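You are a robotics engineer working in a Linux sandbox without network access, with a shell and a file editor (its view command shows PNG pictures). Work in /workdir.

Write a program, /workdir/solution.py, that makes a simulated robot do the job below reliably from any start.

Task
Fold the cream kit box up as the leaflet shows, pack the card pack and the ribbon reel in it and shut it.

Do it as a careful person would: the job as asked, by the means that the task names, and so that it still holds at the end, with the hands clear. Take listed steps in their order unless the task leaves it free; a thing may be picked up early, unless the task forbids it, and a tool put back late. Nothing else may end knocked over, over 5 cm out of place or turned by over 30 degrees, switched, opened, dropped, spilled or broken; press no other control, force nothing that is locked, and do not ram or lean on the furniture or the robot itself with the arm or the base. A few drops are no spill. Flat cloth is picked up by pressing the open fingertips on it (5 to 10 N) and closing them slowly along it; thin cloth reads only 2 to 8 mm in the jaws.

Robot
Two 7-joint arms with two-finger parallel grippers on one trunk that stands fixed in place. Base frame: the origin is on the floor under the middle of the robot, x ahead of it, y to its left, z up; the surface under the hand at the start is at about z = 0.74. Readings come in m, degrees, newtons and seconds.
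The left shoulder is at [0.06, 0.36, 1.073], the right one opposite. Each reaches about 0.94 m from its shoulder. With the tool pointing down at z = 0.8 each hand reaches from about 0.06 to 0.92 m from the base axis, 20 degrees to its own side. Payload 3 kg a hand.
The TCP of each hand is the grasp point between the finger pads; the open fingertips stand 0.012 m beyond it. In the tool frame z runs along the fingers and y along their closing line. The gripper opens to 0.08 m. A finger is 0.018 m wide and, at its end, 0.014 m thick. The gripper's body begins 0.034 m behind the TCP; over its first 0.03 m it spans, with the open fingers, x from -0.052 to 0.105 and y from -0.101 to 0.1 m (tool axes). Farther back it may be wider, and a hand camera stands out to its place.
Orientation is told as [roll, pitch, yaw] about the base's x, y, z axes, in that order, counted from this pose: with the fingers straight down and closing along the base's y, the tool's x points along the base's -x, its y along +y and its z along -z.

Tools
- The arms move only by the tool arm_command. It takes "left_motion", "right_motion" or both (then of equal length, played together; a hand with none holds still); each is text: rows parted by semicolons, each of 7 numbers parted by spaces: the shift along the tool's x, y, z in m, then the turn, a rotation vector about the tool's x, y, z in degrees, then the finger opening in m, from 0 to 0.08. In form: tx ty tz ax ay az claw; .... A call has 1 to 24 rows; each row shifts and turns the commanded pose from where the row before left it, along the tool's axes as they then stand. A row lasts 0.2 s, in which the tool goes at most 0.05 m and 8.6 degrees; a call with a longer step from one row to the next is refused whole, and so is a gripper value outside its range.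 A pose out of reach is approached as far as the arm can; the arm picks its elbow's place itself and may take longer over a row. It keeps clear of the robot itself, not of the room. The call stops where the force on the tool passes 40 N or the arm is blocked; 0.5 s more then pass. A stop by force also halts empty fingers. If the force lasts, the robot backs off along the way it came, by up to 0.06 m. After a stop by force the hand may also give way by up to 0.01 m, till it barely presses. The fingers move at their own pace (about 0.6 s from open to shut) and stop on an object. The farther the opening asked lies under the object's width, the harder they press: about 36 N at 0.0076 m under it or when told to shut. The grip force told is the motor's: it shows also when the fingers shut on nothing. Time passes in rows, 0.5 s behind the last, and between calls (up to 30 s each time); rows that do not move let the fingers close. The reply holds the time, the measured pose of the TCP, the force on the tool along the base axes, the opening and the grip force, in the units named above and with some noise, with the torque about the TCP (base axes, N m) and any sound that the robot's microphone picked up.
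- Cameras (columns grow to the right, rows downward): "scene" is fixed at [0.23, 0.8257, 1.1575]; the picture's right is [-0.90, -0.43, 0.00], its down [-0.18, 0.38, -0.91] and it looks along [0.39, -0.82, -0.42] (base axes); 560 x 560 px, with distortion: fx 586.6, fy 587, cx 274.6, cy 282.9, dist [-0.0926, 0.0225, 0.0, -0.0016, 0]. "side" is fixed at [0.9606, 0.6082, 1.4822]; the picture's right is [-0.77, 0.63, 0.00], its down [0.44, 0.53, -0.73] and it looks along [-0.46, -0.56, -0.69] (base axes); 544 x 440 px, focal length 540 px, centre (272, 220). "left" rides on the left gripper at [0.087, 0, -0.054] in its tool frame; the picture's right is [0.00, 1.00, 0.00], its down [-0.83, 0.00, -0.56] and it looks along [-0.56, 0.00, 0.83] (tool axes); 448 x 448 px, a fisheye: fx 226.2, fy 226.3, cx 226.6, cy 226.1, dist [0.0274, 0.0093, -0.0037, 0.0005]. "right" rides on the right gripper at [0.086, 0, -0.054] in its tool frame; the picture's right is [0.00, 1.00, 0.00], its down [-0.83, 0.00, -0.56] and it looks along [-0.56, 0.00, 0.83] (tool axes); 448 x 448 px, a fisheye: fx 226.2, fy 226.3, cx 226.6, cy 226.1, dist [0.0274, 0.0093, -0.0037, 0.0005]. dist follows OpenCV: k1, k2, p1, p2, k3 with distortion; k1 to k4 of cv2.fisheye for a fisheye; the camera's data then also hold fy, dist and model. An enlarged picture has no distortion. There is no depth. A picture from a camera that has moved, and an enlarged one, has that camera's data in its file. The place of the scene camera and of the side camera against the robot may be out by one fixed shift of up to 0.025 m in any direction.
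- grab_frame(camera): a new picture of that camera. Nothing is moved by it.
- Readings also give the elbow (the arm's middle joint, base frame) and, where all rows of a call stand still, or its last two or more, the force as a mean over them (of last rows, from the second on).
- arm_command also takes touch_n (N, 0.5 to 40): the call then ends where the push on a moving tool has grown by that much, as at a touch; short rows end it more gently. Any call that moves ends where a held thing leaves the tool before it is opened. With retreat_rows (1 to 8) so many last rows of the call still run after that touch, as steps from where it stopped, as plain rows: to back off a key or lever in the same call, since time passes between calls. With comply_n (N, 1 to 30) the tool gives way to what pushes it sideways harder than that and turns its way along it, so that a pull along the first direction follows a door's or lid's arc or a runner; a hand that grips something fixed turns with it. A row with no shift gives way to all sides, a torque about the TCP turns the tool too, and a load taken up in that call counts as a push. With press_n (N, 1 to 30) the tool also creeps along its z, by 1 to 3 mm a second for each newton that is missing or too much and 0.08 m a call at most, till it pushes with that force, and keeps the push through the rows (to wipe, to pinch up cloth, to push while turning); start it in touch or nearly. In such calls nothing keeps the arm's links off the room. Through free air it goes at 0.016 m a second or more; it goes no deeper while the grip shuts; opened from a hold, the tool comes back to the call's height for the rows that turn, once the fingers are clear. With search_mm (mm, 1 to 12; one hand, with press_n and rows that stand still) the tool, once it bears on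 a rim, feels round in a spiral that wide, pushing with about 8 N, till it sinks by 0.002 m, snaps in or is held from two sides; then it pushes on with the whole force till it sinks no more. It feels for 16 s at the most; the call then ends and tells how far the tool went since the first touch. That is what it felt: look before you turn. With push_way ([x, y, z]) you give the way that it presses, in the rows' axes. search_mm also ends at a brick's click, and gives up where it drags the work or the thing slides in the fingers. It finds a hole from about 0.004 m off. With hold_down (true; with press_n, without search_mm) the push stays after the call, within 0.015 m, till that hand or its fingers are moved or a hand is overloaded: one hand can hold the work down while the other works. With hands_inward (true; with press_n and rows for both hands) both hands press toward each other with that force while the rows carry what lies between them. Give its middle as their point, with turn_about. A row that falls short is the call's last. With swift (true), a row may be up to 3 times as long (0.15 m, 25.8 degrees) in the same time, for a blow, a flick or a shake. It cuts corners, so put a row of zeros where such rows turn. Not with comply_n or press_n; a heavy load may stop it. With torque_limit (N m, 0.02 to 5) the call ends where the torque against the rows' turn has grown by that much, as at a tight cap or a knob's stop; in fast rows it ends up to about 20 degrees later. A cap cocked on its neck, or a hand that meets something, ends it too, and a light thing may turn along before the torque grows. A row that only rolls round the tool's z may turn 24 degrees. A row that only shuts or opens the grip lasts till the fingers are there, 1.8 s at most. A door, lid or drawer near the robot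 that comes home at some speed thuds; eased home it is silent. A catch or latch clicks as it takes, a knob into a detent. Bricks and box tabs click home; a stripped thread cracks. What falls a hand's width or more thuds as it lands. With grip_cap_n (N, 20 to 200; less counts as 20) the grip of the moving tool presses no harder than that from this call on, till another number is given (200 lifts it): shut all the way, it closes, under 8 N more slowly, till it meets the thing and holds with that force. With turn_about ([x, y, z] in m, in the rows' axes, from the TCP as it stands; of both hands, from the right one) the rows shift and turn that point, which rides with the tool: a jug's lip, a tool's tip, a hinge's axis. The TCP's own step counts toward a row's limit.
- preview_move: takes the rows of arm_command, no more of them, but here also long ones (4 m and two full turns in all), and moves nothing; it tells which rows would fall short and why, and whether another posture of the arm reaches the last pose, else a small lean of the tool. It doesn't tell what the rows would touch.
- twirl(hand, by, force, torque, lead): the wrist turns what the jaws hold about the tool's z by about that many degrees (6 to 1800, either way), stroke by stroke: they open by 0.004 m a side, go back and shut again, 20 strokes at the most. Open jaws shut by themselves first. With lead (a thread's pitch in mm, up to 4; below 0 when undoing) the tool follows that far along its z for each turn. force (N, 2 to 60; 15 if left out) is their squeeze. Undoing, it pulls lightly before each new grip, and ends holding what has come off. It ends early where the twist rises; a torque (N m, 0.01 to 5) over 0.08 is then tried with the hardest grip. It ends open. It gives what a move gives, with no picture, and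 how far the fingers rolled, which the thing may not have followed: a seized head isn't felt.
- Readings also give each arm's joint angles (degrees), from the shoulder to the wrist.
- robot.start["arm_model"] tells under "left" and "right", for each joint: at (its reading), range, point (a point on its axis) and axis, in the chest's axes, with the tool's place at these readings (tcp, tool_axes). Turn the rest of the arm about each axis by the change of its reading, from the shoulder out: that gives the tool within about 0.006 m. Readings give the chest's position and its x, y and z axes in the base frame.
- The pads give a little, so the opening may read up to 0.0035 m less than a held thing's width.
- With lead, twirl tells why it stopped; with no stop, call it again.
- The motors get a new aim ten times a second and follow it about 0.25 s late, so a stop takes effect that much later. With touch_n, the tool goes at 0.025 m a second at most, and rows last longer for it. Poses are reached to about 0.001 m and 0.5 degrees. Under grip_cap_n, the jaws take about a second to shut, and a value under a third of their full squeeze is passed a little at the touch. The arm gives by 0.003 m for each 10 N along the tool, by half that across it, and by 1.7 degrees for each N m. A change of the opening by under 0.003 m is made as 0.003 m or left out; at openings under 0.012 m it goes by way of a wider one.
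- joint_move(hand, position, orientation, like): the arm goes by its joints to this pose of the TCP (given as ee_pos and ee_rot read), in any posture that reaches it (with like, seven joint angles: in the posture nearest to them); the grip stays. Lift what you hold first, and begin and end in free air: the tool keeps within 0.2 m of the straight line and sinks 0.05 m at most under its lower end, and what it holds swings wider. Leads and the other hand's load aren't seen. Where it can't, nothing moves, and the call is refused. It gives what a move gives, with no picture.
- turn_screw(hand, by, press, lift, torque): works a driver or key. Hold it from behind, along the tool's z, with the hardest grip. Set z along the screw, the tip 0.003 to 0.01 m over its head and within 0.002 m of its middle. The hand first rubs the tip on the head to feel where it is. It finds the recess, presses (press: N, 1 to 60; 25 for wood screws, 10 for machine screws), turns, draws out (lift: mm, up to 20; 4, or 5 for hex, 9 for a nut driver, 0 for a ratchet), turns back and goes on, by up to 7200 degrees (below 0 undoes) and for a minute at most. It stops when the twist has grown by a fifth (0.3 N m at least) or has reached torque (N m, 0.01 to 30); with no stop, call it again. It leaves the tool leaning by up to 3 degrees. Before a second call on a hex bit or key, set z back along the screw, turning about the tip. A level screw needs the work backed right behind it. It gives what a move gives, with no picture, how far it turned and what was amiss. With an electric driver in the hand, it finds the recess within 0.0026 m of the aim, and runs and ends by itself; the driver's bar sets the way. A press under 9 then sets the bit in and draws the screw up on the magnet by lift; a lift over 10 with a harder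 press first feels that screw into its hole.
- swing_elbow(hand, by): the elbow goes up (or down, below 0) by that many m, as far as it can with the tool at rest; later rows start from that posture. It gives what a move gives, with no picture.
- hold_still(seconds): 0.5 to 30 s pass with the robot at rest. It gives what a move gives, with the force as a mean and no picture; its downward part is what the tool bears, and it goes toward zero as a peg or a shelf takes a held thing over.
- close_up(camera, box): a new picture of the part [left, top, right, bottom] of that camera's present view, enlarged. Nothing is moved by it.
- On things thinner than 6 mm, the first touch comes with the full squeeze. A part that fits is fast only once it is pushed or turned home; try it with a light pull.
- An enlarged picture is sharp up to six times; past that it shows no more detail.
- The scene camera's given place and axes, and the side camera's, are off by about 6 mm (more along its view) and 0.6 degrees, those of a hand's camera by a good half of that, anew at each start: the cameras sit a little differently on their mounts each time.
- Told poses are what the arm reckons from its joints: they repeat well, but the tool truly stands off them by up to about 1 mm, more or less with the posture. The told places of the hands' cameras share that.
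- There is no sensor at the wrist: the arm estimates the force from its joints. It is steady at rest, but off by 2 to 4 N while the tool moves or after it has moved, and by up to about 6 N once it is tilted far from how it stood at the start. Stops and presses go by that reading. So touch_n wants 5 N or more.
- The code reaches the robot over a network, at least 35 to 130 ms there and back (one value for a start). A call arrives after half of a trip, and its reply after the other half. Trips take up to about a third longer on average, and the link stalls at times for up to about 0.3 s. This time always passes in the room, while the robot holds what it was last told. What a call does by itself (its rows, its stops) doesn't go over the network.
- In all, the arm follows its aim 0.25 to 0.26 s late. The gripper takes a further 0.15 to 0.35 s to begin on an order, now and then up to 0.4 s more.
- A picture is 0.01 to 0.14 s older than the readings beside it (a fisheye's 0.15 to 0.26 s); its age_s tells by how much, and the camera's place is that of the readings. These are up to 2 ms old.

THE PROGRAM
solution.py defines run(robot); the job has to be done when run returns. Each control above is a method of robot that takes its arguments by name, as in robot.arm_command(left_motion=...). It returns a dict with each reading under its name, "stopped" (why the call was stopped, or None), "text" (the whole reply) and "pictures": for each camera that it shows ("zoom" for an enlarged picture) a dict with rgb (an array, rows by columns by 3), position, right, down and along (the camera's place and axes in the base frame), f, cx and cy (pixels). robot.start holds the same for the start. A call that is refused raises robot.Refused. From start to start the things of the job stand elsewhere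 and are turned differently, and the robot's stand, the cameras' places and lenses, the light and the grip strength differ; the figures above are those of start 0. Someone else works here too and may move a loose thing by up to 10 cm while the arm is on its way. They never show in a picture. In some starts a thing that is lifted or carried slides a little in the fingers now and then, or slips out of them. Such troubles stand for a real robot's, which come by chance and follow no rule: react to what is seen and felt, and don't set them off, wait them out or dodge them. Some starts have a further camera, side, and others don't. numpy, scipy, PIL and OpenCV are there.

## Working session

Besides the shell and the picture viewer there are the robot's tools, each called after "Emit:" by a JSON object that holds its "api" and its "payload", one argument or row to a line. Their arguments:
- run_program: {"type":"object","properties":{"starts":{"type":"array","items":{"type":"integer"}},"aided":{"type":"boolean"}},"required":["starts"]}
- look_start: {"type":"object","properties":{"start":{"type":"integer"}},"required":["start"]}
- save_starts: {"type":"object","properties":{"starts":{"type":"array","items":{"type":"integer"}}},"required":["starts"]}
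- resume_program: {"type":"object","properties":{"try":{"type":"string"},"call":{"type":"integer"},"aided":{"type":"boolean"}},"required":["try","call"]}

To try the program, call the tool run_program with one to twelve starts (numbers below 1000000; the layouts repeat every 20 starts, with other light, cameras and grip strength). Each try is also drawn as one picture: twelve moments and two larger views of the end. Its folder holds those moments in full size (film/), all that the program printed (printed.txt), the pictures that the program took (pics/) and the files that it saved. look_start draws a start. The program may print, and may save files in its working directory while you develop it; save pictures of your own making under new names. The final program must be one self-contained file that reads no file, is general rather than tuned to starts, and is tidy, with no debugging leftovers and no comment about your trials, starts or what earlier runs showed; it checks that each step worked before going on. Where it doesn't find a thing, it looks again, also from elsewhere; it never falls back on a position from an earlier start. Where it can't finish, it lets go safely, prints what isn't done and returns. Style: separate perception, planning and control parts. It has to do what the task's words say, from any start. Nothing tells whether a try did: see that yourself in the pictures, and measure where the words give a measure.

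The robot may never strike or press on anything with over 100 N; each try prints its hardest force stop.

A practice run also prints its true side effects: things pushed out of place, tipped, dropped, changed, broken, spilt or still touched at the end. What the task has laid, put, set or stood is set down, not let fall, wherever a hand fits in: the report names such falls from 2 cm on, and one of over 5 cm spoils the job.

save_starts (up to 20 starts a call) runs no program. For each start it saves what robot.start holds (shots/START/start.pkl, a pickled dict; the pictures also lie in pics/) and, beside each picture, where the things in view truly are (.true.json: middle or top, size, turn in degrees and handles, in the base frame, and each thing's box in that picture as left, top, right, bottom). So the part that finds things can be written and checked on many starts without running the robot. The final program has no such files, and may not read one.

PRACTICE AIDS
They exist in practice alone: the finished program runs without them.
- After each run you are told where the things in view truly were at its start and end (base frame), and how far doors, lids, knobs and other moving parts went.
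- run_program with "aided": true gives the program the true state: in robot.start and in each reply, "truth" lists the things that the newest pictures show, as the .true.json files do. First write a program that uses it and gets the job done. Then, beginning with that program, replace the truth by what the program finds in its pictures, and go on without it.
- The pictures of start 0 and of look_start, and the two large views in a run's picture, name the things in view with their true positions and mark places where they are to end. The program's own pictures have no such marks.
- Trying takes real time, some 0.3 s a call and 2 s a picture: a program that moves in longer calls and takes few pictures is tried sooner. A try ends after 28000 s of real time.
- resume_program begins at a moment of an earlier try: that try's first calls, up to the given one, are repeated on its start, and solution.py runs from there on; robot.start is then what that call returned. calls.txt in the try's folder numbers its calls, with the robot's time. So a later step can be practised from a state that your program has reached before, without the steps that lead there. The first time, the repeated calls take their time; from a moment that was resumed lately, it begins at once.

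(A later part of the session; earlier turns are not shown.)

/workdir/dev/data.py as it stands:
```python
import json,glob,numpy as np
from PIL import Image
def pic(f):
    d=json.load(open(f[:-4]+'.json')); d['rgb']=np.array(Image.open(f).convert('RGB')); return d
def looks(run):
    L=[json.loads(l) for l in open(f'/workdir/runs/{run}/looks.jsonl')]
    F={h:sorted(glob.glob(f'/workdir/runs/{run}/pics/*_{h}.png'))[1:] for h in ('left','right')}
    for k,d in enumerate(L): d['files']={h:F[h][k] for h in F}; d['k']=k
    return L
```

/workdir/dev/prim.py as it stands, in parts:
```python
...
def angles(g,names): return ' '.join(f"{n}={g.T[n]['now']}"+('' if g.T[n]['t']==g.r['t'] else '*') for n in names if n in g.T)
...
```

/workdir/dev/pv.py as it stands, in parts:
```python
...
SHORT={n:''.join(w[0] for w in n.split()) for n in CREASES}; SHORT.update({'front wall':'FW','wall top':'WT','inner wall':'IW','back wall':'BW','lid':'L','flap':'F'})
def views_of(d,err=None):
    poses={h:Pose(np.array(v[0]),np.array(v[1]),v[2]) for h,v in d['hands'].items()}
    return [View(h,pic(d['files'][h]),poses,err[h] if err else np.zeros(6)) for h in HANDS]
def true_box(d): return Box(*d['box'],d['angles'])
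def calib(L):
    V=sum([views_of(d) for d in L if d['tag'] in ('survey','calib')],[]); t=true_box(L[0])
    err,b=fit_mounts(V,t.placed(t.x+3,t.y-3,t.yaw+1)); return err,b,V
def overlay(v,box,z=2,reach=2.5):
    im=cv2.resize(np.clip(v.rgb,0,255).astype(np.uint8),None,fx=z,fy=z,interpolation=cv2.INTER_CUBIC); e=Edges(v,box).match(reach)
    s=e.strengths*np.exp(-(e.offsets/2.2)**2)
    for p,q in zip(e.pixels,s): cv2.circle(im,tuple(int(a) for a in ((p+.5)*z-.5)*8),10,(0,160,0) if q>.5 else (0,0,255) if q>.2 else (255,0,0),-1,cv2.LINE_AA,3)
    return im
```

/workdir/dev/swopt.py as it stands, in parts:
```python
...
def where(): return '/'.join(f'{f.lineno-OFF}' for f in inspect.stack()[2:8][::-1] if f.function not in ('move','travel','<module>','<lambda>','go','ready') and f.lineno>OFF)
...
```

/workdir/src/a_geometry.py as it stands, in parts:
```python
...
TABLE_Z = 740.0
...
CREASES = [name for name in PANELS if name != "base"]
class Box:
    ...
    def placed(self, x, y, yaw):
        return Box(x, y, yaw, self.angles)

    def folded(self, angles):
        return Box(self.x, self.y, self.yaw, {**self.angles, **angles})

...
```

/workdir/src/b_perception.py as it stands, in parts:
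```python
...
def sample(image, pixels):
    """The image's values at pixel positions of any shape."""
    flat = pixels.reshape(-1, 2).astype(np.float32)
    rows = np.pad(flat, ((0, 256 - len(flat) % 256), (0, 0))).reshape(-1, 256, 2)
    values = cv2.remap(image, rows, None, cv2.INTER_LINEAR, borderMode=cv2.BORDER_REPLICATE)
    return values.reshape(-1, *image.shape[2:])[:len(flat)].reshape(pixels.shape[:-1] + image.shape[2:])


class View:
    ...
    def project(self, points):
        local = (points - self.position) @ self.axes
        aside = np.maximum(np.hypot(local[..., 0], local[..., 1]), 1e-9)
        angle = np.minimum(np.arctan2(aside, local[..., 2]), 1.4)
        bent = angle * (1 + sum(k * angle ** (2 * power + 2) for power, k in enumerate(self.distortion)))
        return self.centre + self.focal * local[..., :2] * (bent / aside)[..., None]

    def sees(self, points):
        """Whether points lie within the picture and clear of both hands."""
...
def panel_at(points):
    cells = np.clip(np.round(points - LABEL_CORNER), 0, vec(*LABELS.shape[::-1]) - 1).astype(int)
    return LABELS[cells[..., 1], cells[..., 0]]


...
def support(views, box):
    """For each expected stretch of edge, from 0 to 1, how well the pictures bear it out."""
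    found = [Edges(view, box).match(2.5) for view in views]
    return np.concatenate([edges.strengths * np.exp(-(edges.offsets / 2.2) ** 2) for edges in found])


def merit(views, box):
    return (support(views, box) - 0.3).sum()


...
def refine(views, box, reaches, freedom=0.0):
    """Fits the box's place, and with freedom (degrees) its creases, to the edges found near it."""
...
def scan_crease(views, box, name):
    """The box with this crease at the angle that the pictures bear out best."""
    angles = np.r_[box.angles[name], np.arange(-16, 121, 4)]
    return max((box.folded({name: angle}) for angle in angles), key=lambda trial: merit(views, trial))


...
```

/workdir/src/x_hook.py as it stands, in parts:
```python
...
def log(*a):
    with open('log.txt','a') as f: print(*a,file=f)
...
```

```bash
cd /workdir && ls runs | tail -20 && python3 - <<'E'
exec(open('dev/pv.py').read())
for run in ('062_start11',):
    L=looks(run)
    for d in L:
        print(d['k'],d['tag'],d['n'],np.round(d['box'],1),' '.join(f"{SHORT[n]}={a:.0f}" for n,a in d['angles'].items() if abs(a)>1.5),'| exp',d['expected'] and {SHORT[n]:a for n,a in d['expected'].items()},'stale',[SHORT[n] for n in d['stale']])
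E
```

```text
053_start11
053_start15
054_start0
054_start18
055_start15
056_start1
056_start11
056_start15
057_start11
057_start15
057_start2
058_start11
058_start15
058_start2
059_start15
060_start15
061_start15
062_start11
062_start15
062_start7
0 survey 3 [686.   89.9  14.6]  | exp None stale ['fs', 'ffe', 'fbe']
1 calib 6 [686.   89.9  14.6]  | exp None stale ['fs', 'ffe']
2 calib 9 [686.   89.9  14.6]  | exp None stale ['fs', 'ffe']
3 PARK 17 [686.   89.9  14.6]  | exp {} stale ['nbe', 'fbe']
4 look 21 [686.1  89.9  14.6]  | exp {} stale ['ns', 'nbe']
5 PARK 39 [546.5  90.4   0.3]  | exp {} stale ['nbe', 'fbe']
6 look 50 [546.4  90.4   0.3]  | exp {} stale ['F', 'nfe']
7 look 65 [546.3  93.6   0.4] WT=2 IW=26 | exp {'IW': 25} stale ['F', 'nfe']
8 look 71 [546.3  93.6   0.4] WT=2 IW=26 | exp {} stale ['IW', 'F']
9 look 92 [544.6  92.6  -0.3] WT=2 IW=26 fs=18 | exp {} stale ['IW', 'F']
10 PARK 112 [547.3  93.1   0.8] WT=2 IW=26 ns=17 fs=18 | exp {'fs': 18, 'ns': 18, 'IW': 25} stale ['nbe', 'fbe']
11 look 121 [546.8  93.3   0.7] WT=2 IW=26 ns=17 fs=18 | exp {} stale ['IW', 'ffe']
12 look 129 [547.9  93.6   0.9] WT=2 IW=26 ns=87 nfe=-11 nbe=-11 fs=18 | exp {} stale ['IW', 'nfe']
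13 PARK 142 [546.7  93.7   0.7] WT=2 IW=26 ns=87 nfe=-11 nbe=-11 fs=85 | exp {'fs': 86, 'ns': 86, 'ffe': -8, 'nfe': -8, 'fbe': -8, 'nbe': -8} stale ['BW', 'nbe']
14 look 150 [546.8  93.6   0.9] WT=2 IW=26 ns=87 nfe=-11 nbe=-11 fs=85 | exp {} stale ['ns', 'fs']
15 PARK 170 [546.4  94.4   0.8] WT=3 IW=26 ns=82 nfe=85 nbe=-11 fs=78 ffe=85 | exp {'fs': 80, 'ns': 80, 'ffe': 86, 'nfe': 86} stale ['BW', 'nbe']
16 look 177 [546.3  94.4   0.8] WT=3 IW=26 ns=82 nfe=85 nbe=-11 fs=78 ffe=85 | exp {} stale ['nw', 'fw']
17 PARK 205 [545.9  93.4   0.8] WT=3 IW=26 ns=88 nfe=85 nbe=86 fs=85 ffe=85 fbe=85 | exp {'fs': 88, 'ns': 88, 'fbe': 86, 'nbe': 86} stale ['BW', 'nw']
18 look 214 [547.7  93.6   0.9] WT=3 IW=26 ns=88 nfe=85 nbe=86 fs=90 ffe=85 fbe=85 | exp {'fs': 90} stale ['F', 'nw']
19 PARK 228 [547.4  95.2   0.2] FW=47 WT=5 IW=27 ns=86 nfe=85 nbe=86 fs=85 ffe=85 fbe=81 | exp {'FW': 46} stale ['BW', 'fw']
20 look 238 [547.4  95.3   0.3] FW=47 WT=5 IW=27 ns=86 nfe=85 nbe=86 fs=85 ffe=85 fbe=81 | exp {} stale ['ns', 'fs']
21 PARK 270 [546.2  95.    0. ] FW=90 WT=80 IW=100 ns=89 nfe=90 nbe=86 fs=89 ffe=90 fbe=81 | exp {'FW': 90, 'WT': 80, 'IW': 100} stale ['BW', 'nw']
22 look 284 [546.2  95.2   0. ] FW=90 WT=80 IW=100 ns=89 nfe=90 nbe=86 fs=89 ffe=90 fbe=81 | exp {} stale ['FW', 'ffe']
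23 look 297 [547.6  97.2   1.1] FW=90 WT=80 IW=100 ns=89 nfe=90 nbe=86 fs=89 ffe=90 fbe=81 fw=17 | exp {'fw': 18} stale ['FW', 'ffe']
24 PARK 309 [547.6  95.2   2. ] FW=90 WT=79 IW=100 ns=89 nfe=90 nbe=86 fs=89 ffe=90 fbe=81 fw=89 | exp {'fw': 88} stale ['BW', 'nw']
25 look 323 [547.6  95.2   2. ] FW=90 WT=79 IW=100 ns=89 nfe=90 nbe=86 fs=89 ffe=90 fbe=81 fw=78 | exp {} stale ['FW', 'ffe']
26 look 335 [551.7  94.7   3. ] FW=90 WT=79 IW=100 ns=89 nfe=90 nbe=86 nw=16 fs=89 ffe=90 fbe=81 fw=78 | exp {'nw': 18} stale ['FW', 'ffe']
27 PARK 348 [551.5  96.1   3.2] FW=90 WT=79 IW=100 ns=89 nfe=90 nbe=86 nw=89 fs=89 ffe=90 fbe=81 fw=78 | exp {'nw': 88} stale ['BW', 'fbe']
28 look 358 [551.5  96.3   3.2] FW=90 WT=79 IW=100 ns=89 nfe=90 nbe=86 nw=89 fs=89 ffe=90 fbe=81 fw=78 | exp {} stale ['nfe', 'ffe']
29 look 370 [550.8  95.8   2.8] FW=90 WT=79 IW=100 F=18 ns=89 nfe=90 nbe=86 nw=89 fs=89 ffe=90 fbe=81 fw=78 | exp {'F': 18} stale ['nfe', 'ffe']
30 PARK 381 [548.8  93.7   3. ] FW=90 WT=79 IW=100 F=59 ns=89 nfe=90 nbe=86 nw=89 fs=89 ffe=90 fbe=81 fw=78 | exp {'F': 58} stale ['BW', 'fbe']
31 look 390 [549.4  93.6   3. ] FW=90 WT=79 IW=100 F=59 ns=89 nfe=90 nbe=86 nw=89 fs=89 ffe=90 fbe=81 fw=78 | exp {} stale ['nw', 'fw']
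32 PARK 410 [548.9  90.6   2.9] FW=90 WT=79 IW=100 BW=43 F=47 ns=89 nfe=90 nbe=86 nw=89 fs=89 ffe=90 fbe=85 fw=89 | exp {'BW': 43} stale ['BW', 'nbe']
33 thing 413 [548.9  90.6   2.8] FW=90 WT=79 IW=100 BW=43 F=47 ns=89 nfe=90 nbe=86 nw=89 fs=89 ffe=90 fbe=85 fw=89 | exp None stale ['IW', 'ns', 'nfe']
34 PARK 430 [548.9  90.6   2.9] FW=90 WT=79 IW=100 BW=43 F=47 ns=89 nfe=90 nbe=86 nw=89 fs=89 ffe=90 fbe=85 fw=88 | exp {} stale ['BW', 'fbe']
35 thing 433 [549.   90.6   2.9] FW=90 WT=79 IW=100 BW=43 F=47 ns=89 nfe=90 nbe=86 nw=89 fs=89 ffe=90 fbe=85 fw=88 | exp None stale ['FW', 'nfe', 'ffe']
36 PARK 450 [548.9  90.7   2.9] FW=90 WT=79 IW=100 BW=43 F=47 ns=89 nfe=90 nbe=86 nw=89 fs=89 ffe=90 fbe=85 fw=88 | exp {} stale ['BW', 'nbe']
37 look 460 [549.4  90.7   3. ] FW=90 WT=79 IW=100 BW=43 F=47 ns=89 nfe=90 nbe=86 nw=89 fs=89 ffe=90 fbe=85 fw=88 | exp {} stale ['fs', 'fbe']
38 PARK 476 [550.8  86.3   1.7] FW=90 WT=79 IW=100 BW=88 L=94 F=85 ns=90 nfe=90 nbe=90 nw=89 fs=90 ffe=90 fbe=90 fw=88 | exp {'BW': 88, 'L': 92, 'F': 86} stale ['nbe', 'fbe']
```

```bash
cd /workdir && cat dev/mont.py && python3 - <<'E'
exec(open('dev/pv.py').read())
L=looks('062_start11'); err,b,V=calib(L)
ims=[]
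for k in (13,17,21):
    d=L[k]; V=views_of(d,err); t=true_box(d)
    b=refine(V,t,(5,3),0)
    print(k,b.place-t.place,support(V,b).mean(),len(support(V,b)))
    ims+= [overlay(v,b,z=1.5)[:,:] for v in V]
im=np.vstack([np.hstack(ims[0::2]),np.hstack(ims[1::2])])
Image.fromarray(im).save('/tmp/o.png')
E
```

```text
import sys, numpy as np
from PIL import Image, ImageDraw
def mont(files, cols, out, size=None, labels=None):
    ims=[Image.open(f).convert('RGB') if isinstance(f,str) else Image.fromarray(f) for f in files]
    if size: ims=[i.resize((size,int(size*i.height/i.width)),Image.LANCZOS) for i in ims]
    w=max(i.width for i in ims);h=max(i.height for i in ims)
    rows=(len(ims)+cols-1)//cols
    M=Image.new('RGB',(w*cols,h*rows))
    d=ImageDraw.Draw(M)
    for k,i in enumerate(ims):
        M.paste(i,((k%cols)*w,(k//cols)*h))
        lab=labels[k] if labels else (files[k].split('/')[-1] if isinstance(files[k],str) else str(k))
        d.text(((k%cols)*w+3,(k//cols)*h+3),lab,fill=(255,255,0))
    M.save(out)
if __name__=='__main__':
    mont(sys.argv[4:],int(sys.argv[2]),sys.argv[1],int(sys.argv[3]) or None)
13 [ 0.83  0.42 -0.12] 0.9193974566367861 485
17 [ 0.74  0.55 -0.24] 0.915073116877376 480
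21 [ 0.62  0.7  -0.18] 0.9031508384815962 386
```

View /tmp/o.png

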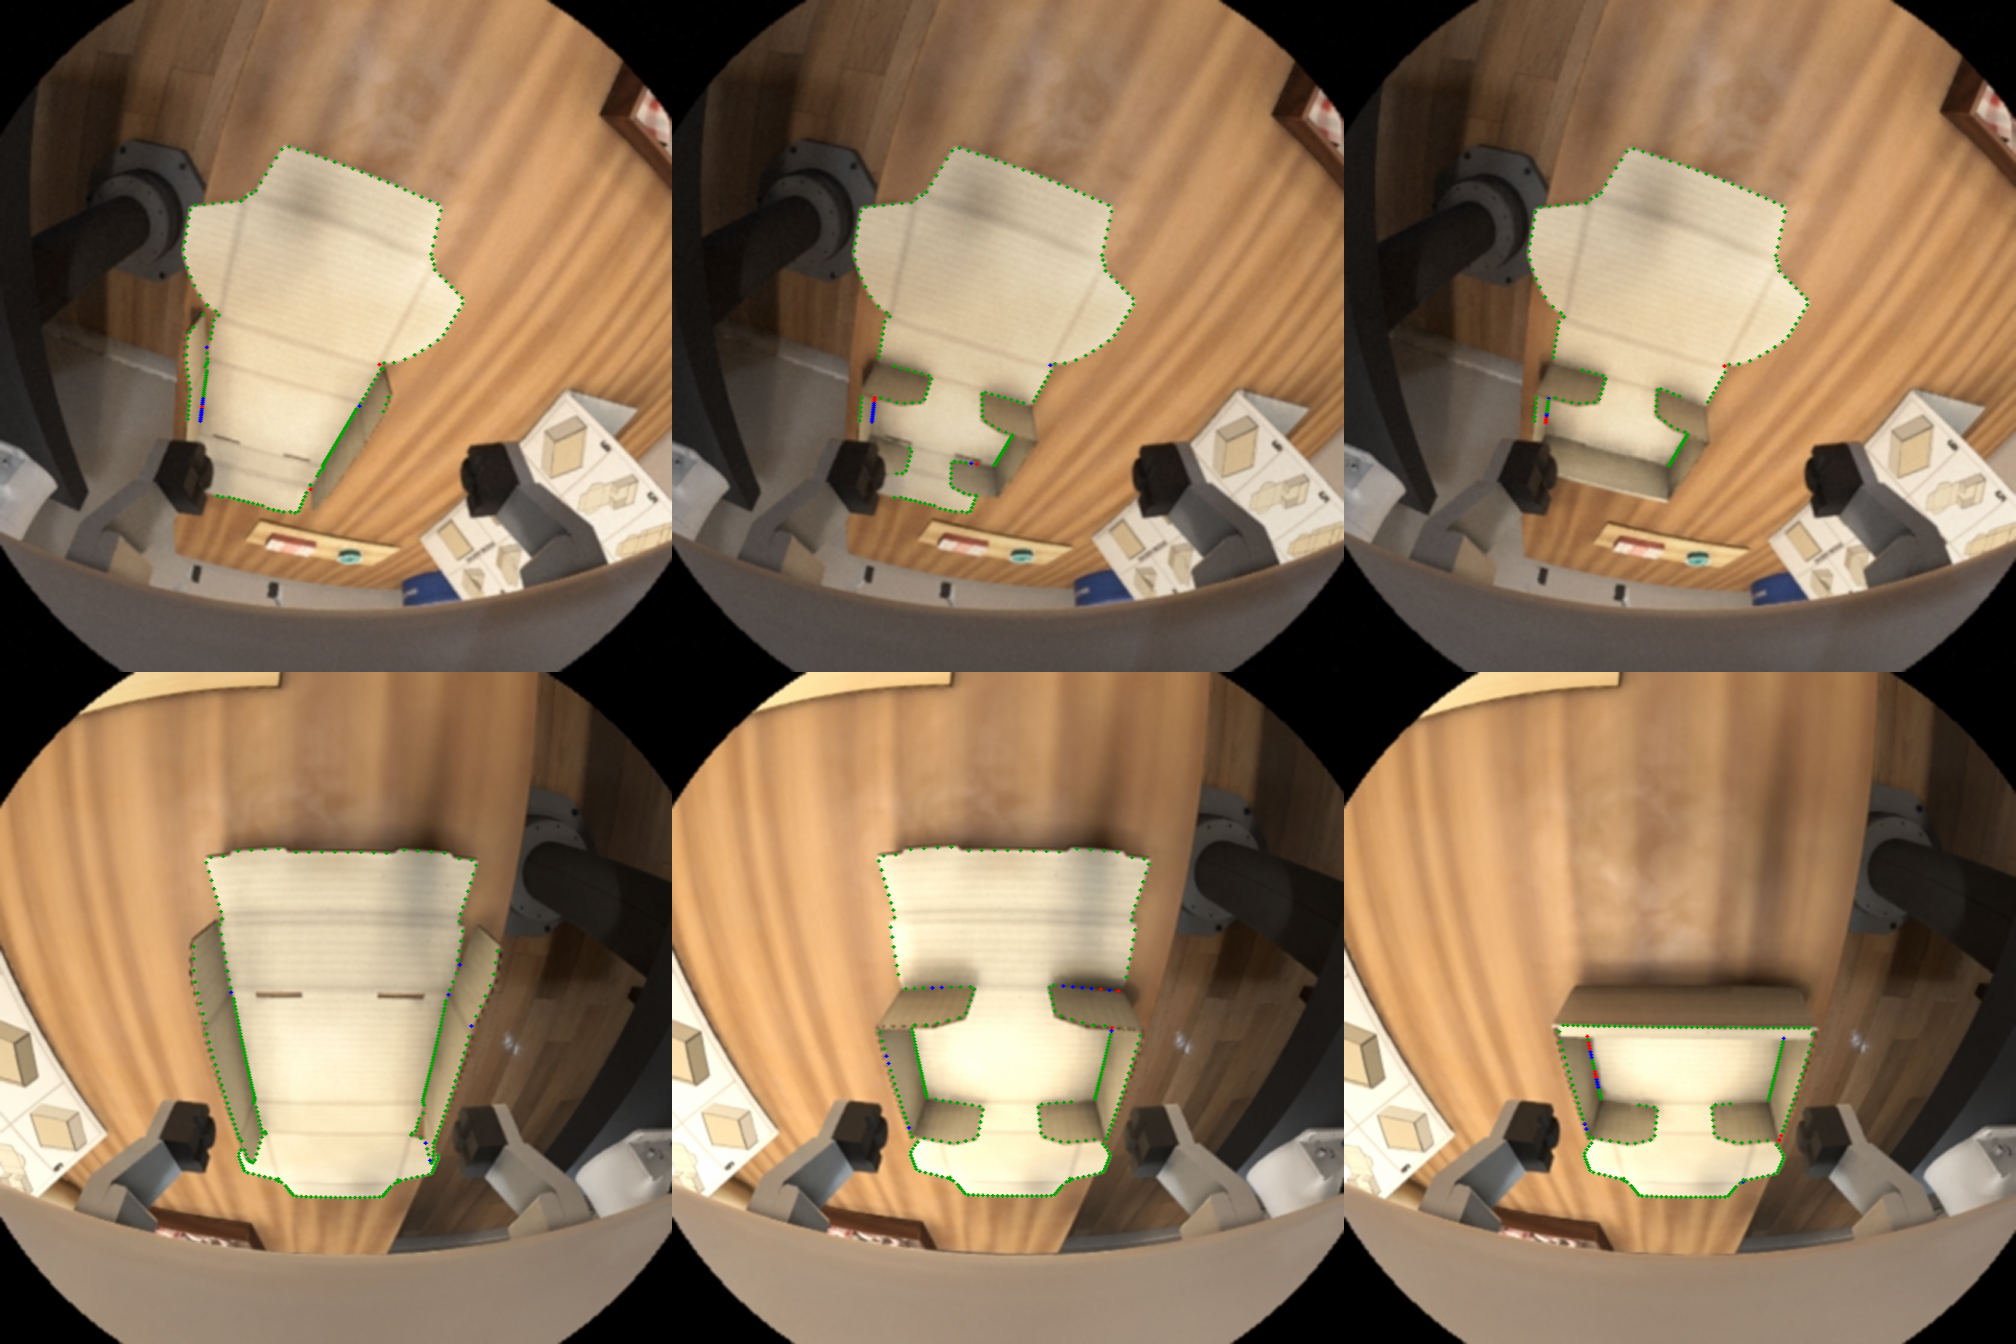

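```bash
cd /workdir && cat > dev/tr.py <<'E'
exec(open('dev/pv.py').read())
def track(views, box, usual, full):
    trials=[refine(views,b,(8,4)) for b in ([box,box.folded(usual)] if usual else [box])]
    box=max(trials,key=lambda b:merit(views,b))
    box=refine(views,box,(4,),4)
    for name in CREASES:
        if name in usual: box=scan_crease(views,box,name)
    return refine(views,box,(5,3),6 if full else 2)
for run in sys.argv[1:]:
    L=looks(run); err,box,V=calib(L)
    print(run)
    for d in L[3:]:
        if d['tag']=='thing': continue
        V=views_of(d,err); t=true_box(d)
        if d['prior']: 
            if np.linalg.norm(np.array(d['prior'][:2])-box.place[:2])>12: box=box.placed(*d['prior'][:3])
        if d['k']==0: continue
        prev=L[d['k']-1]
        for n,a in d['prior'][3].items():
            if abs(a-prev['angles'][n])>8: box=box.folded({n:a})
        t0=time.time(); box=track(V,box,d['expected'] or {},d['tag']=='PARK'); dt=time.time()-t0
        s=support(V,box)
        print(d['k'],d['tag'],box.place-t.place,f'{s.mean():.2f} n{len(s)} {dt:.1f}s',' '.join(f"{SHORT[n]}={box.angles[n]:.0f}/{a:.0f}" for n,a in t.angles.items() if abs(a-box.angles[n])>2.5))
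E
python3 dev/tr.py 062_start11
```

```text
062_start11
3 PARK [ 0.6   0.62 -0.27] 0.98 n349 0.2s 
4 look [ 0.37  0.56 -0.32] 0.99 n95 0.2s 
5 PARK [ 0.51  0.38 -0.27] 0.98 n349 0.2s 
6 look [ 0.26  0.05 -0.15] 0.97 n151 0.2s 
7 look [ 0.38  0.23 -0.14] 0.97 n147 0.6s 
8 look [ 0.33  1.06 -0.04] 0.95 n133 0.2s WT=-1/2
9 look [-0.26  0.33 -0.15] 0.93 n102 0.2s 
10 PARK [ 0.17  0.66 -0.29] 0.98 n340 1.2s ns=20/17 nfe=-3/-0
11 look [ 0.49 -0.28 -0.18] 0.97 n105 0.2s 
12 look [-0.31  0.14 -0.16] 0.94 n152 0.3s ns=91/87 nfe=-1/-11 nbe=-0/-11
13 PARK [ 1.15  0.68 -0.11] 0.91 n572 2.0s nw=3/0 fs=111/85
14 look [ 0.86  0.55 -0.26] 0.91 n381 0.2s nbe=-17/-11 fs=110/85
15 PARK [ 0.72  1.05 -0.22] 0.90 n476 1.5s nw=3/0
16 look [ 0.75  1.35 -0.2 ] 0.82 n326 0.3s IW=29/26 F=-2/0
17 PARK [ 0.77  1.05 -0.24] 0.92 n482 1.4s WT=-1/3
18 look [ 0.67 -0.06 -0.2 ] 0.75 n262 0.5s 
19 PARK [ 0.89  0.98 -0.17] 0.90 n460 0.6s 
20 look [ 0.14  0.19 -0.32] 0.75 n238 0.3s IW=31/27
21 PARK [ 0.68  0.91 -0.19] 0.90 n451 1.2s WT=94/80 IW=91/100 nfe=83/90 ffe=82/90
22 look [ 0.32  0.65 -0.12] 0.77 n142 0.2s WT=94/80 IW=91/100 nfe=83/90 ffe=82/90
23 look [-0.02  1.14 -0.36] 0.77 n144 0.5s WT=94/80 IW=91/100 nfe=83/90 ffe=82/90
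24 PARK [ 0.61  1.03 -0.11] 0.88 n496 0.6s WT=93/79 IW=90/100 nfe=82/90 ffe=82/90 fw=110/89
25 look [1.19 0.99 0.24] 0.79 n161 0.2s WT=93/79 IW=90/100 nfe=82/90 ffe=82/90 fw=104/78
26 look [0.79 1.17 0.09] 0.81 n161 0.5s WT=93/79 IW=90/100 nfe=82/90 ffe=82/90 fw=98/78
27 PARK [ 0.64  1.33 -0.33] 0.89 n531 0.6s WT=91/79 IW=90/100 nfe=82/90 ffe=82/90 fw=110/78
28 look [ 0.34  1.09 -0.28] 0.84 n163 0.2s WT=91/79 IW=90/100 nfe=82/90 ffe=82/90 fw=103/78
29 look [ 0.11  0.8  -0.42] 0.83 n157 0.5s WT=91/79 IW=90/100 nfe=82/90 ffe=82/90 fw=98/78
30 PARK [ 0.48  1.62 -0.32] 0.89 n537 0.6s WT=93/79 IW=90/100 nfe=82/90 ffe=82/90 fw=110/78
31 look [ 0.29  1.56 -0.31] 0.80 n229 0.2s WT=93/79 IW=90/100 nfe=82/90 ffe=82/90 fw=111/78
32 PARK [ 0.32  0.11 -0.18] 0.80 n342 0.6s WT=92/79 IW=89/100 BW=40/43 F=59/47 nfe=82/90 ffe=82/90 fw=108/89
34 PARK [ 0.7   0.72 -0.19] 0.85 n339 0.2s WT=91/79 IW=89/100 F=51/47 nfe=82/90 ffe=82/90 fw=108/88
36 PARK [ 0.54  0.96 -0.25] 0.86 n337 0.2s WT=92/79 IW=89/100 F=50/47 nfe=82/90 ffe=82/90 fw=110/88
37 look [-0.05  4.72 -0.49] 0.83 n197 0.2s FW=84/90 WT=91/79 IW=91/100 F=49/47 nfe=82/90 nbe=91/86 ffe=81/90 fbe=88/85 fw=110/88
38 PARK [ 0.4   6.85 -0.15] 0.80 n291 1.2s FW=84/90 WT=91/79 IW=91/100 BW=94/88 L=88/94 F=-11/85 ns=93/90 nfe=82/90 nbe=95/90 nw=86/89 fs=93/90 ffe=81/90 fw=109/88
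```

```bash
cd /workdir && cat > /tmp/t1.py <<'E'
exec(open('dev/pv.py').read())
CELL=4.0
GRID=np.stack(np.meshgrid(np.arange(150,950,CELL),np.arange(-500,600,CELL),[TABLE_Z],indexing='ij'),-1)[:,:,0]
def from_above(v,h=0):
    p=GRID+h*Z
    return np.where(v.sees(p)[...,None],np.log(sample(v.rgb,v.project(p))+4),np.nan)
import warnings; warnings.simplefilter('ignore')
rows=[]
for run in ('062_start11','062_start15','062_start7','058_start2','056_start1'):
    L=looks(run); err,box,V=calib(L)
    M=np.array([from_above(v) for v in V])
    ring=panel_at(((GRID-box.origin)@box.axes)[...,:2])
    d=cv2.distanceTransform((ring<0).astype(np.uint8),cv2.DIST_L2,5)*CELL
    near=(d>10)&(d<60)
    ref=np.nanmedian(M[:,near],axis=1)
    R=M-ref[:,None,None]
    chroma=R[...,2]-R[...,0]; lum=R[...,0]
    med=np.nanmedian(R,axis=0)
    rgb=np.nan_to_num(np.exp(med+np.nanmean(ref,0))).clip(0,255).astype(np.uint8)
    g=lambda a,lo,hi:cv2.applyColorMap((np.nan_to_num((a-lo)/(hi-lo)).clip(0,1)*255).astype(np.uint8),cv2.COLORMAP_TURBO)[...,::-1]
    rows.append(np.hstack([a[::-1,::-1] for a in (rgb,g(np.nanmin(chroma,0),-.4,.6),g(np.nanmedian(chroma,0),-.4,.6),g(np.nanmedian(lum,0),-1.5,.5))]))
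    print(run,np.exp(ref).astype(int).tolist())
Image.fromarray(cv2.resize(np.vstack(rows),None,fx=1.5,fy=1.5)).save('/tmp/o.png')
E
python3 /tmp/t1.py
```

```text
062_start11 [[175, 130, 88], [193, 146, 102], [177, 130, 86], [194, 148, 100], [161, 115, 77], [163, 118, 79]]
062_start15 [[133, 99, 69], [145, 110, 78], [145, 111, 80], [149, 115, 82], [136, 105, 75], [134, 104, 73]]
062_start7 [[150, 113, 85], [139, 108, 81], [175, 132, 94], [143, 110, 79], [153, 112, 81], [127, 95, 67]]
058_start2 [[160, 124, 89], [158, 124, 89], [160, 127, 93], [149, 117, 83], [165, 127, 91], [139, 107, 75]]
056_start1 [[158, 115, 78], [152, 113, 77], [164, 121, 82], [154, 114, 75], [162, 115, 75], [146, 105, 67]]
```

View /tmp/o.png

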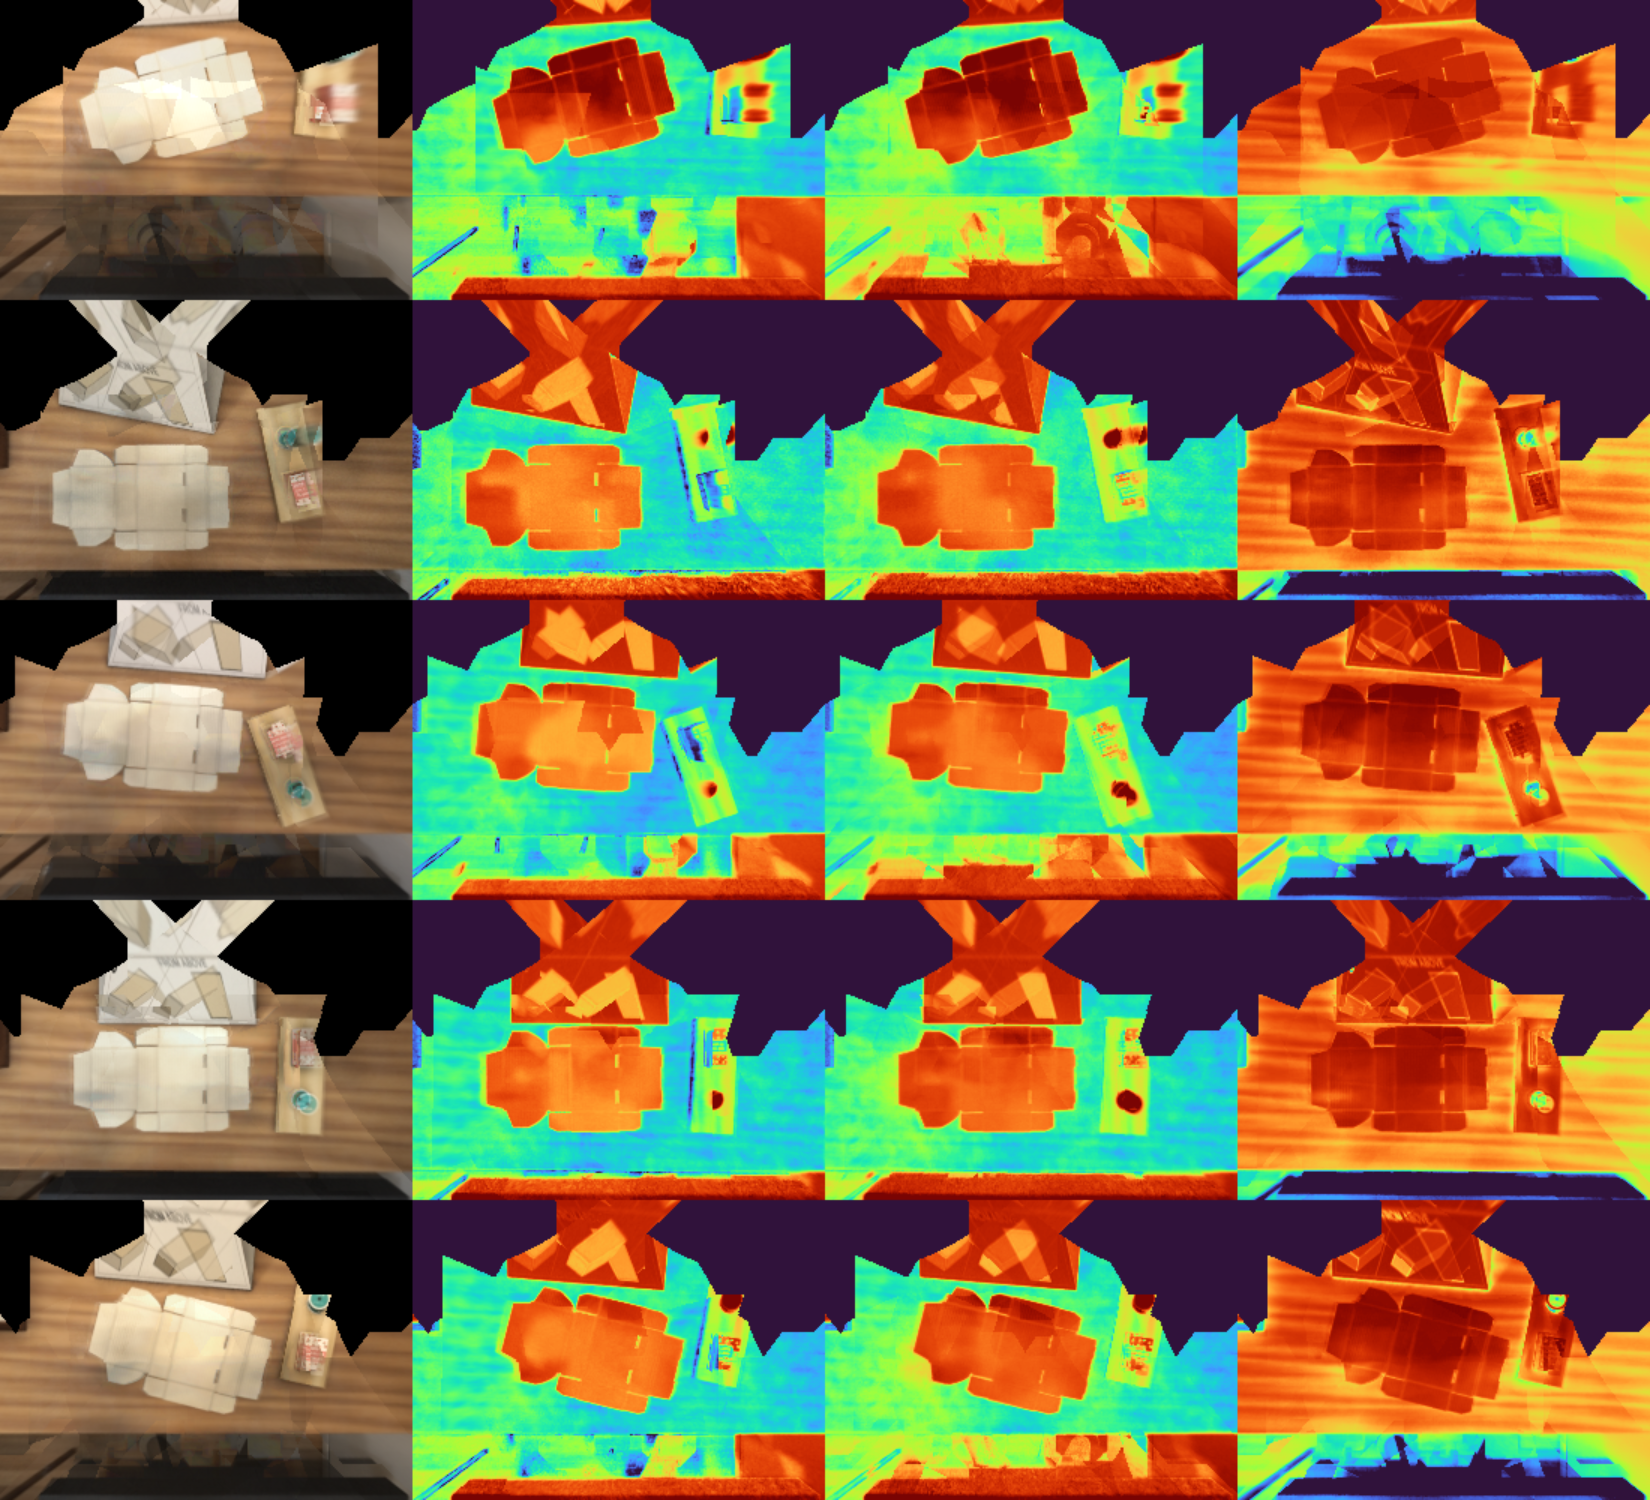

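```bash
cd /workdir && cat > /tmp/t2.py <<'E'
exec(open('/tmp/t1.py').read().split('rows=[]')[0])
rows=[]
for run in ('062_start11','062_start15','062_start7','056_start1'):
    L=looks(run); err,box,V=calib(L)
    M=np.array([from_above(v) for v in V])
    ring=panel_at(((GRID-box.origin)@box.axes)[...,:2])
    d=cv2.distanceTransform((ring<0).astype(np.uint8),cv2.DIST_L2,5)*CELL
    near=(d>10)&(d<60)
    ref=np.nanmedian(M[:,near],axis=1)
    R=M-ref[:,None,None]
    g=lambda a,lo,hi:cv2.applyColorMap((np.nan_to_num((a-lo)/(hi-lo)).clip(0,1)*255).astype(np.uint8),cv2.COLORMAP_TURBO)[...,::-1]
    med=lambda a:np.nanmedian(a,0)
    r,gg,b=R[...,0],R[...,1],R[...,2]
    rows.append(np.hstack([a[::-1,::-1] for a in (g(med(gg-r),-.1,.3),g(med(b-gg),-.2,.3),g(med(2*gg-r-b),-.2,.2),g(med(gg-r+0.15*gg),-.2,.4))]))
Image.fromarray(cv2.resize(np.vstack(rows),None,fx=1.3,fy=1.3)).save('/tmp/o.png')
E
python3 /tmp/t2.py
```

```text
(no output)
```

View /tmp/o.png

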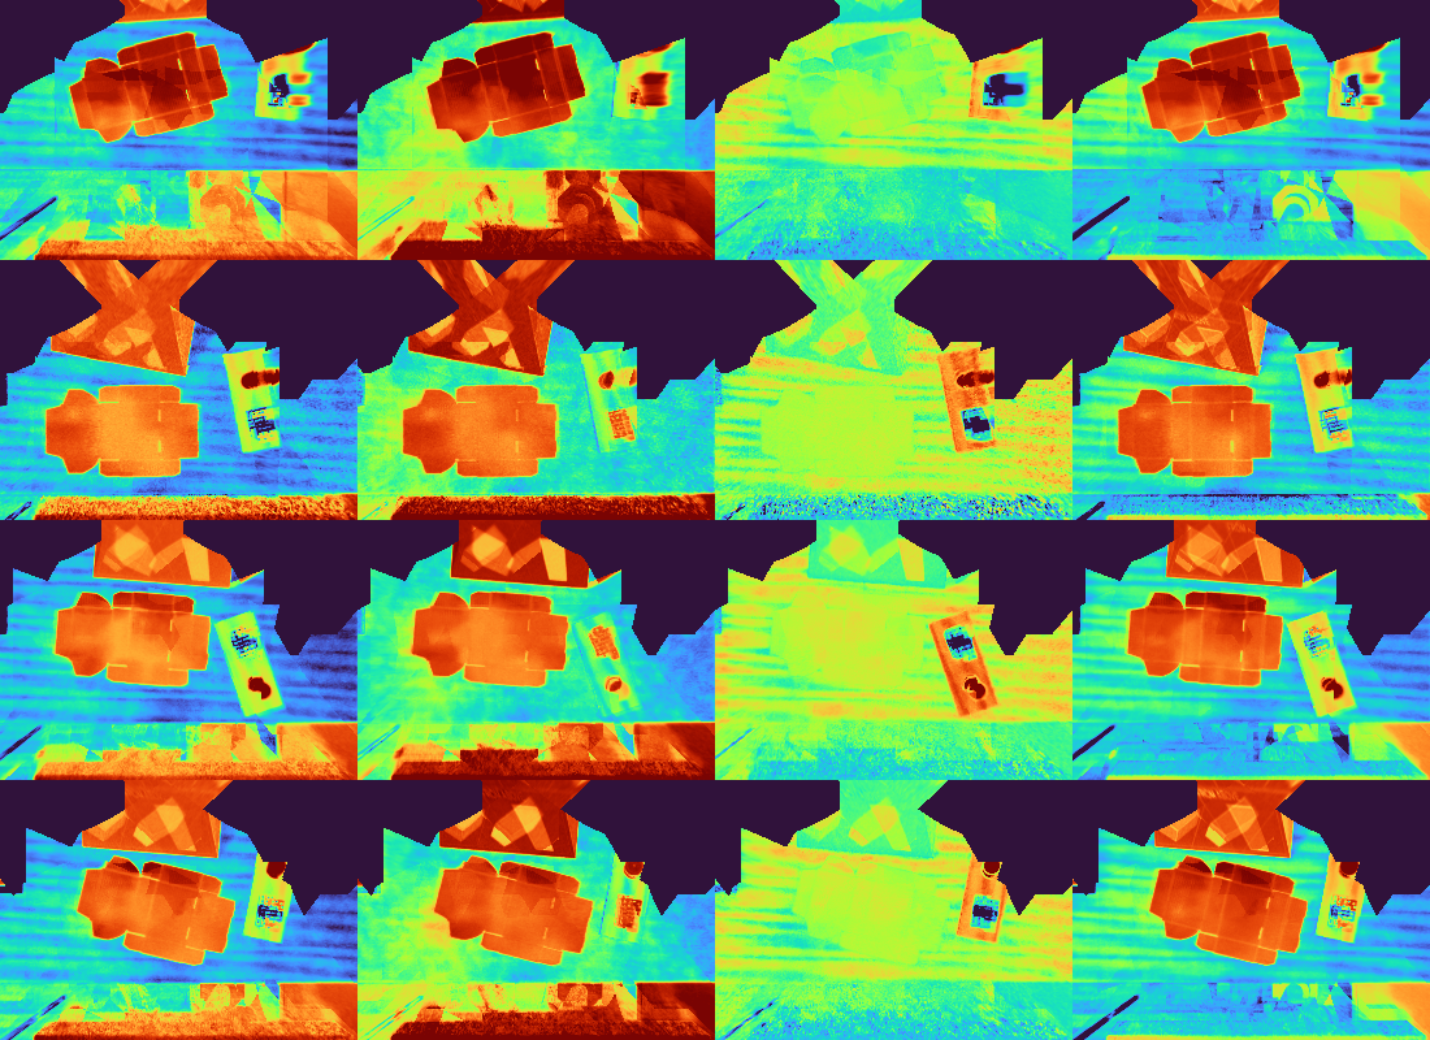

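```bash
cd /workdir && cat > /tmp/t3.py <<'E'
exec(open('dev/pv.py').read())
L=looks('062_start11')
ims=[]
for k,h,c in ((33,'right',(120,110,340,330)),(35,'right',(120,110,340,330)),(34,'right',(120,150,340,370)),(36,'right',(120,150,340,370))):
    a=pic(L[k]['files'][h])['rgb'][c[1]:c[3],c[0]:c[2]]
    l=np.log(cv2.GaussianBlur(a.astype(np.float32),(0,0),.7)+4); r,g_,b=l[...,0],l[...,1],l[...,2]
    g=lambda a,lo,hi:cv2.applyColorMap((np.nan_to_num((a-lo)/(hi-lo)).clip(0,1)*255).astype(np.uint8),cv2.COLORMAP_TURBO)[...,::-1]
    ims.append(np.vstack([a,g(2*g_-r-b,-.3,.3),g(b-g_,-.6,.2)]))
    print(L[k]['things'])
Image.fromarray(cv2.resize(np.hstack(ims),None,fx=1.8,fy=1.8,interpolation=cv2.INTER_CUBIC)).save('/tmp/o.png')
E
python3 /tmp/t3.py | head -2
```

```text
{'card pack': {'name': 'card pack', 'centre': [0.662, -0.247, 0.756], 'size': [0.055, 0.09, 0.016], 'yaw': -92.0, 'tilt': 0, 'foot_top_z': [0.748, 0.764], 'n': 413}, 'ribbon reel': {'name': 'ribbon reel', 'centre': [0.792, -0.257, 0.756], 'size': [0.052, 0.052, 0.016], 'yaw': -95.0, 'tilt': 0, 'foot_top_z': [0.748, 0.764], 'n': 413}, 'goods board': {'name': 'goods board', 'centre': [0.732, -0.252, 0.744], 'size': [0.12, 0.3, 0.008], 'yaw': -95.0, 'tilt': 0, 'foot_top_z': [0.74, 0.748], 'n': 413}, 'leaflet': {'name': 'leaflet', 'centre': [0.98, 0.062, 0.873], 'size': [0.42, 0.193, 0.265], 'yaw': -86.0, 'tilt': 0, 'foot_top_z': [0.74, 1.005], 'n': 18}}
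{'card pack': {'name': 'card pack', 'centre': [0.574, 0.095, 0.751], 'size': [0.055, 0.09, 0.016], 'yaw': 3.0, 'tilt': 0, 'foot_top_z': [0.743, 0.759], 'n': 433}, 'ribbon reel': {'name': 'ribbon reel', 'centre': [0.792, -0.257, 0.756], 'size': [0.052, 0.052, 0.016], 'yaw': -95.0, 'tilt': 0, 'foot_top_z': [0.748, 0.764], 'n': 433}, 'goods board': {'name': 'goods board', 'centre': [0.732, -0.252, 0.744], 'size': [0.12, 0.3, 0.008], 'yaw': -95.0, 'tilt': 0, 'foot_top_z': [0.74, 0.748], 'n': 433}, 'leaflet': {'name': 'leaflet', 'centre': [0.98, 0.062, 0.873], 'size': [0.42, 0.193, 0.265], 'yaw': -86.0, 'tilt': 0, 'foot_top_z': [0.74, 1.005], 'n': 18}}
```

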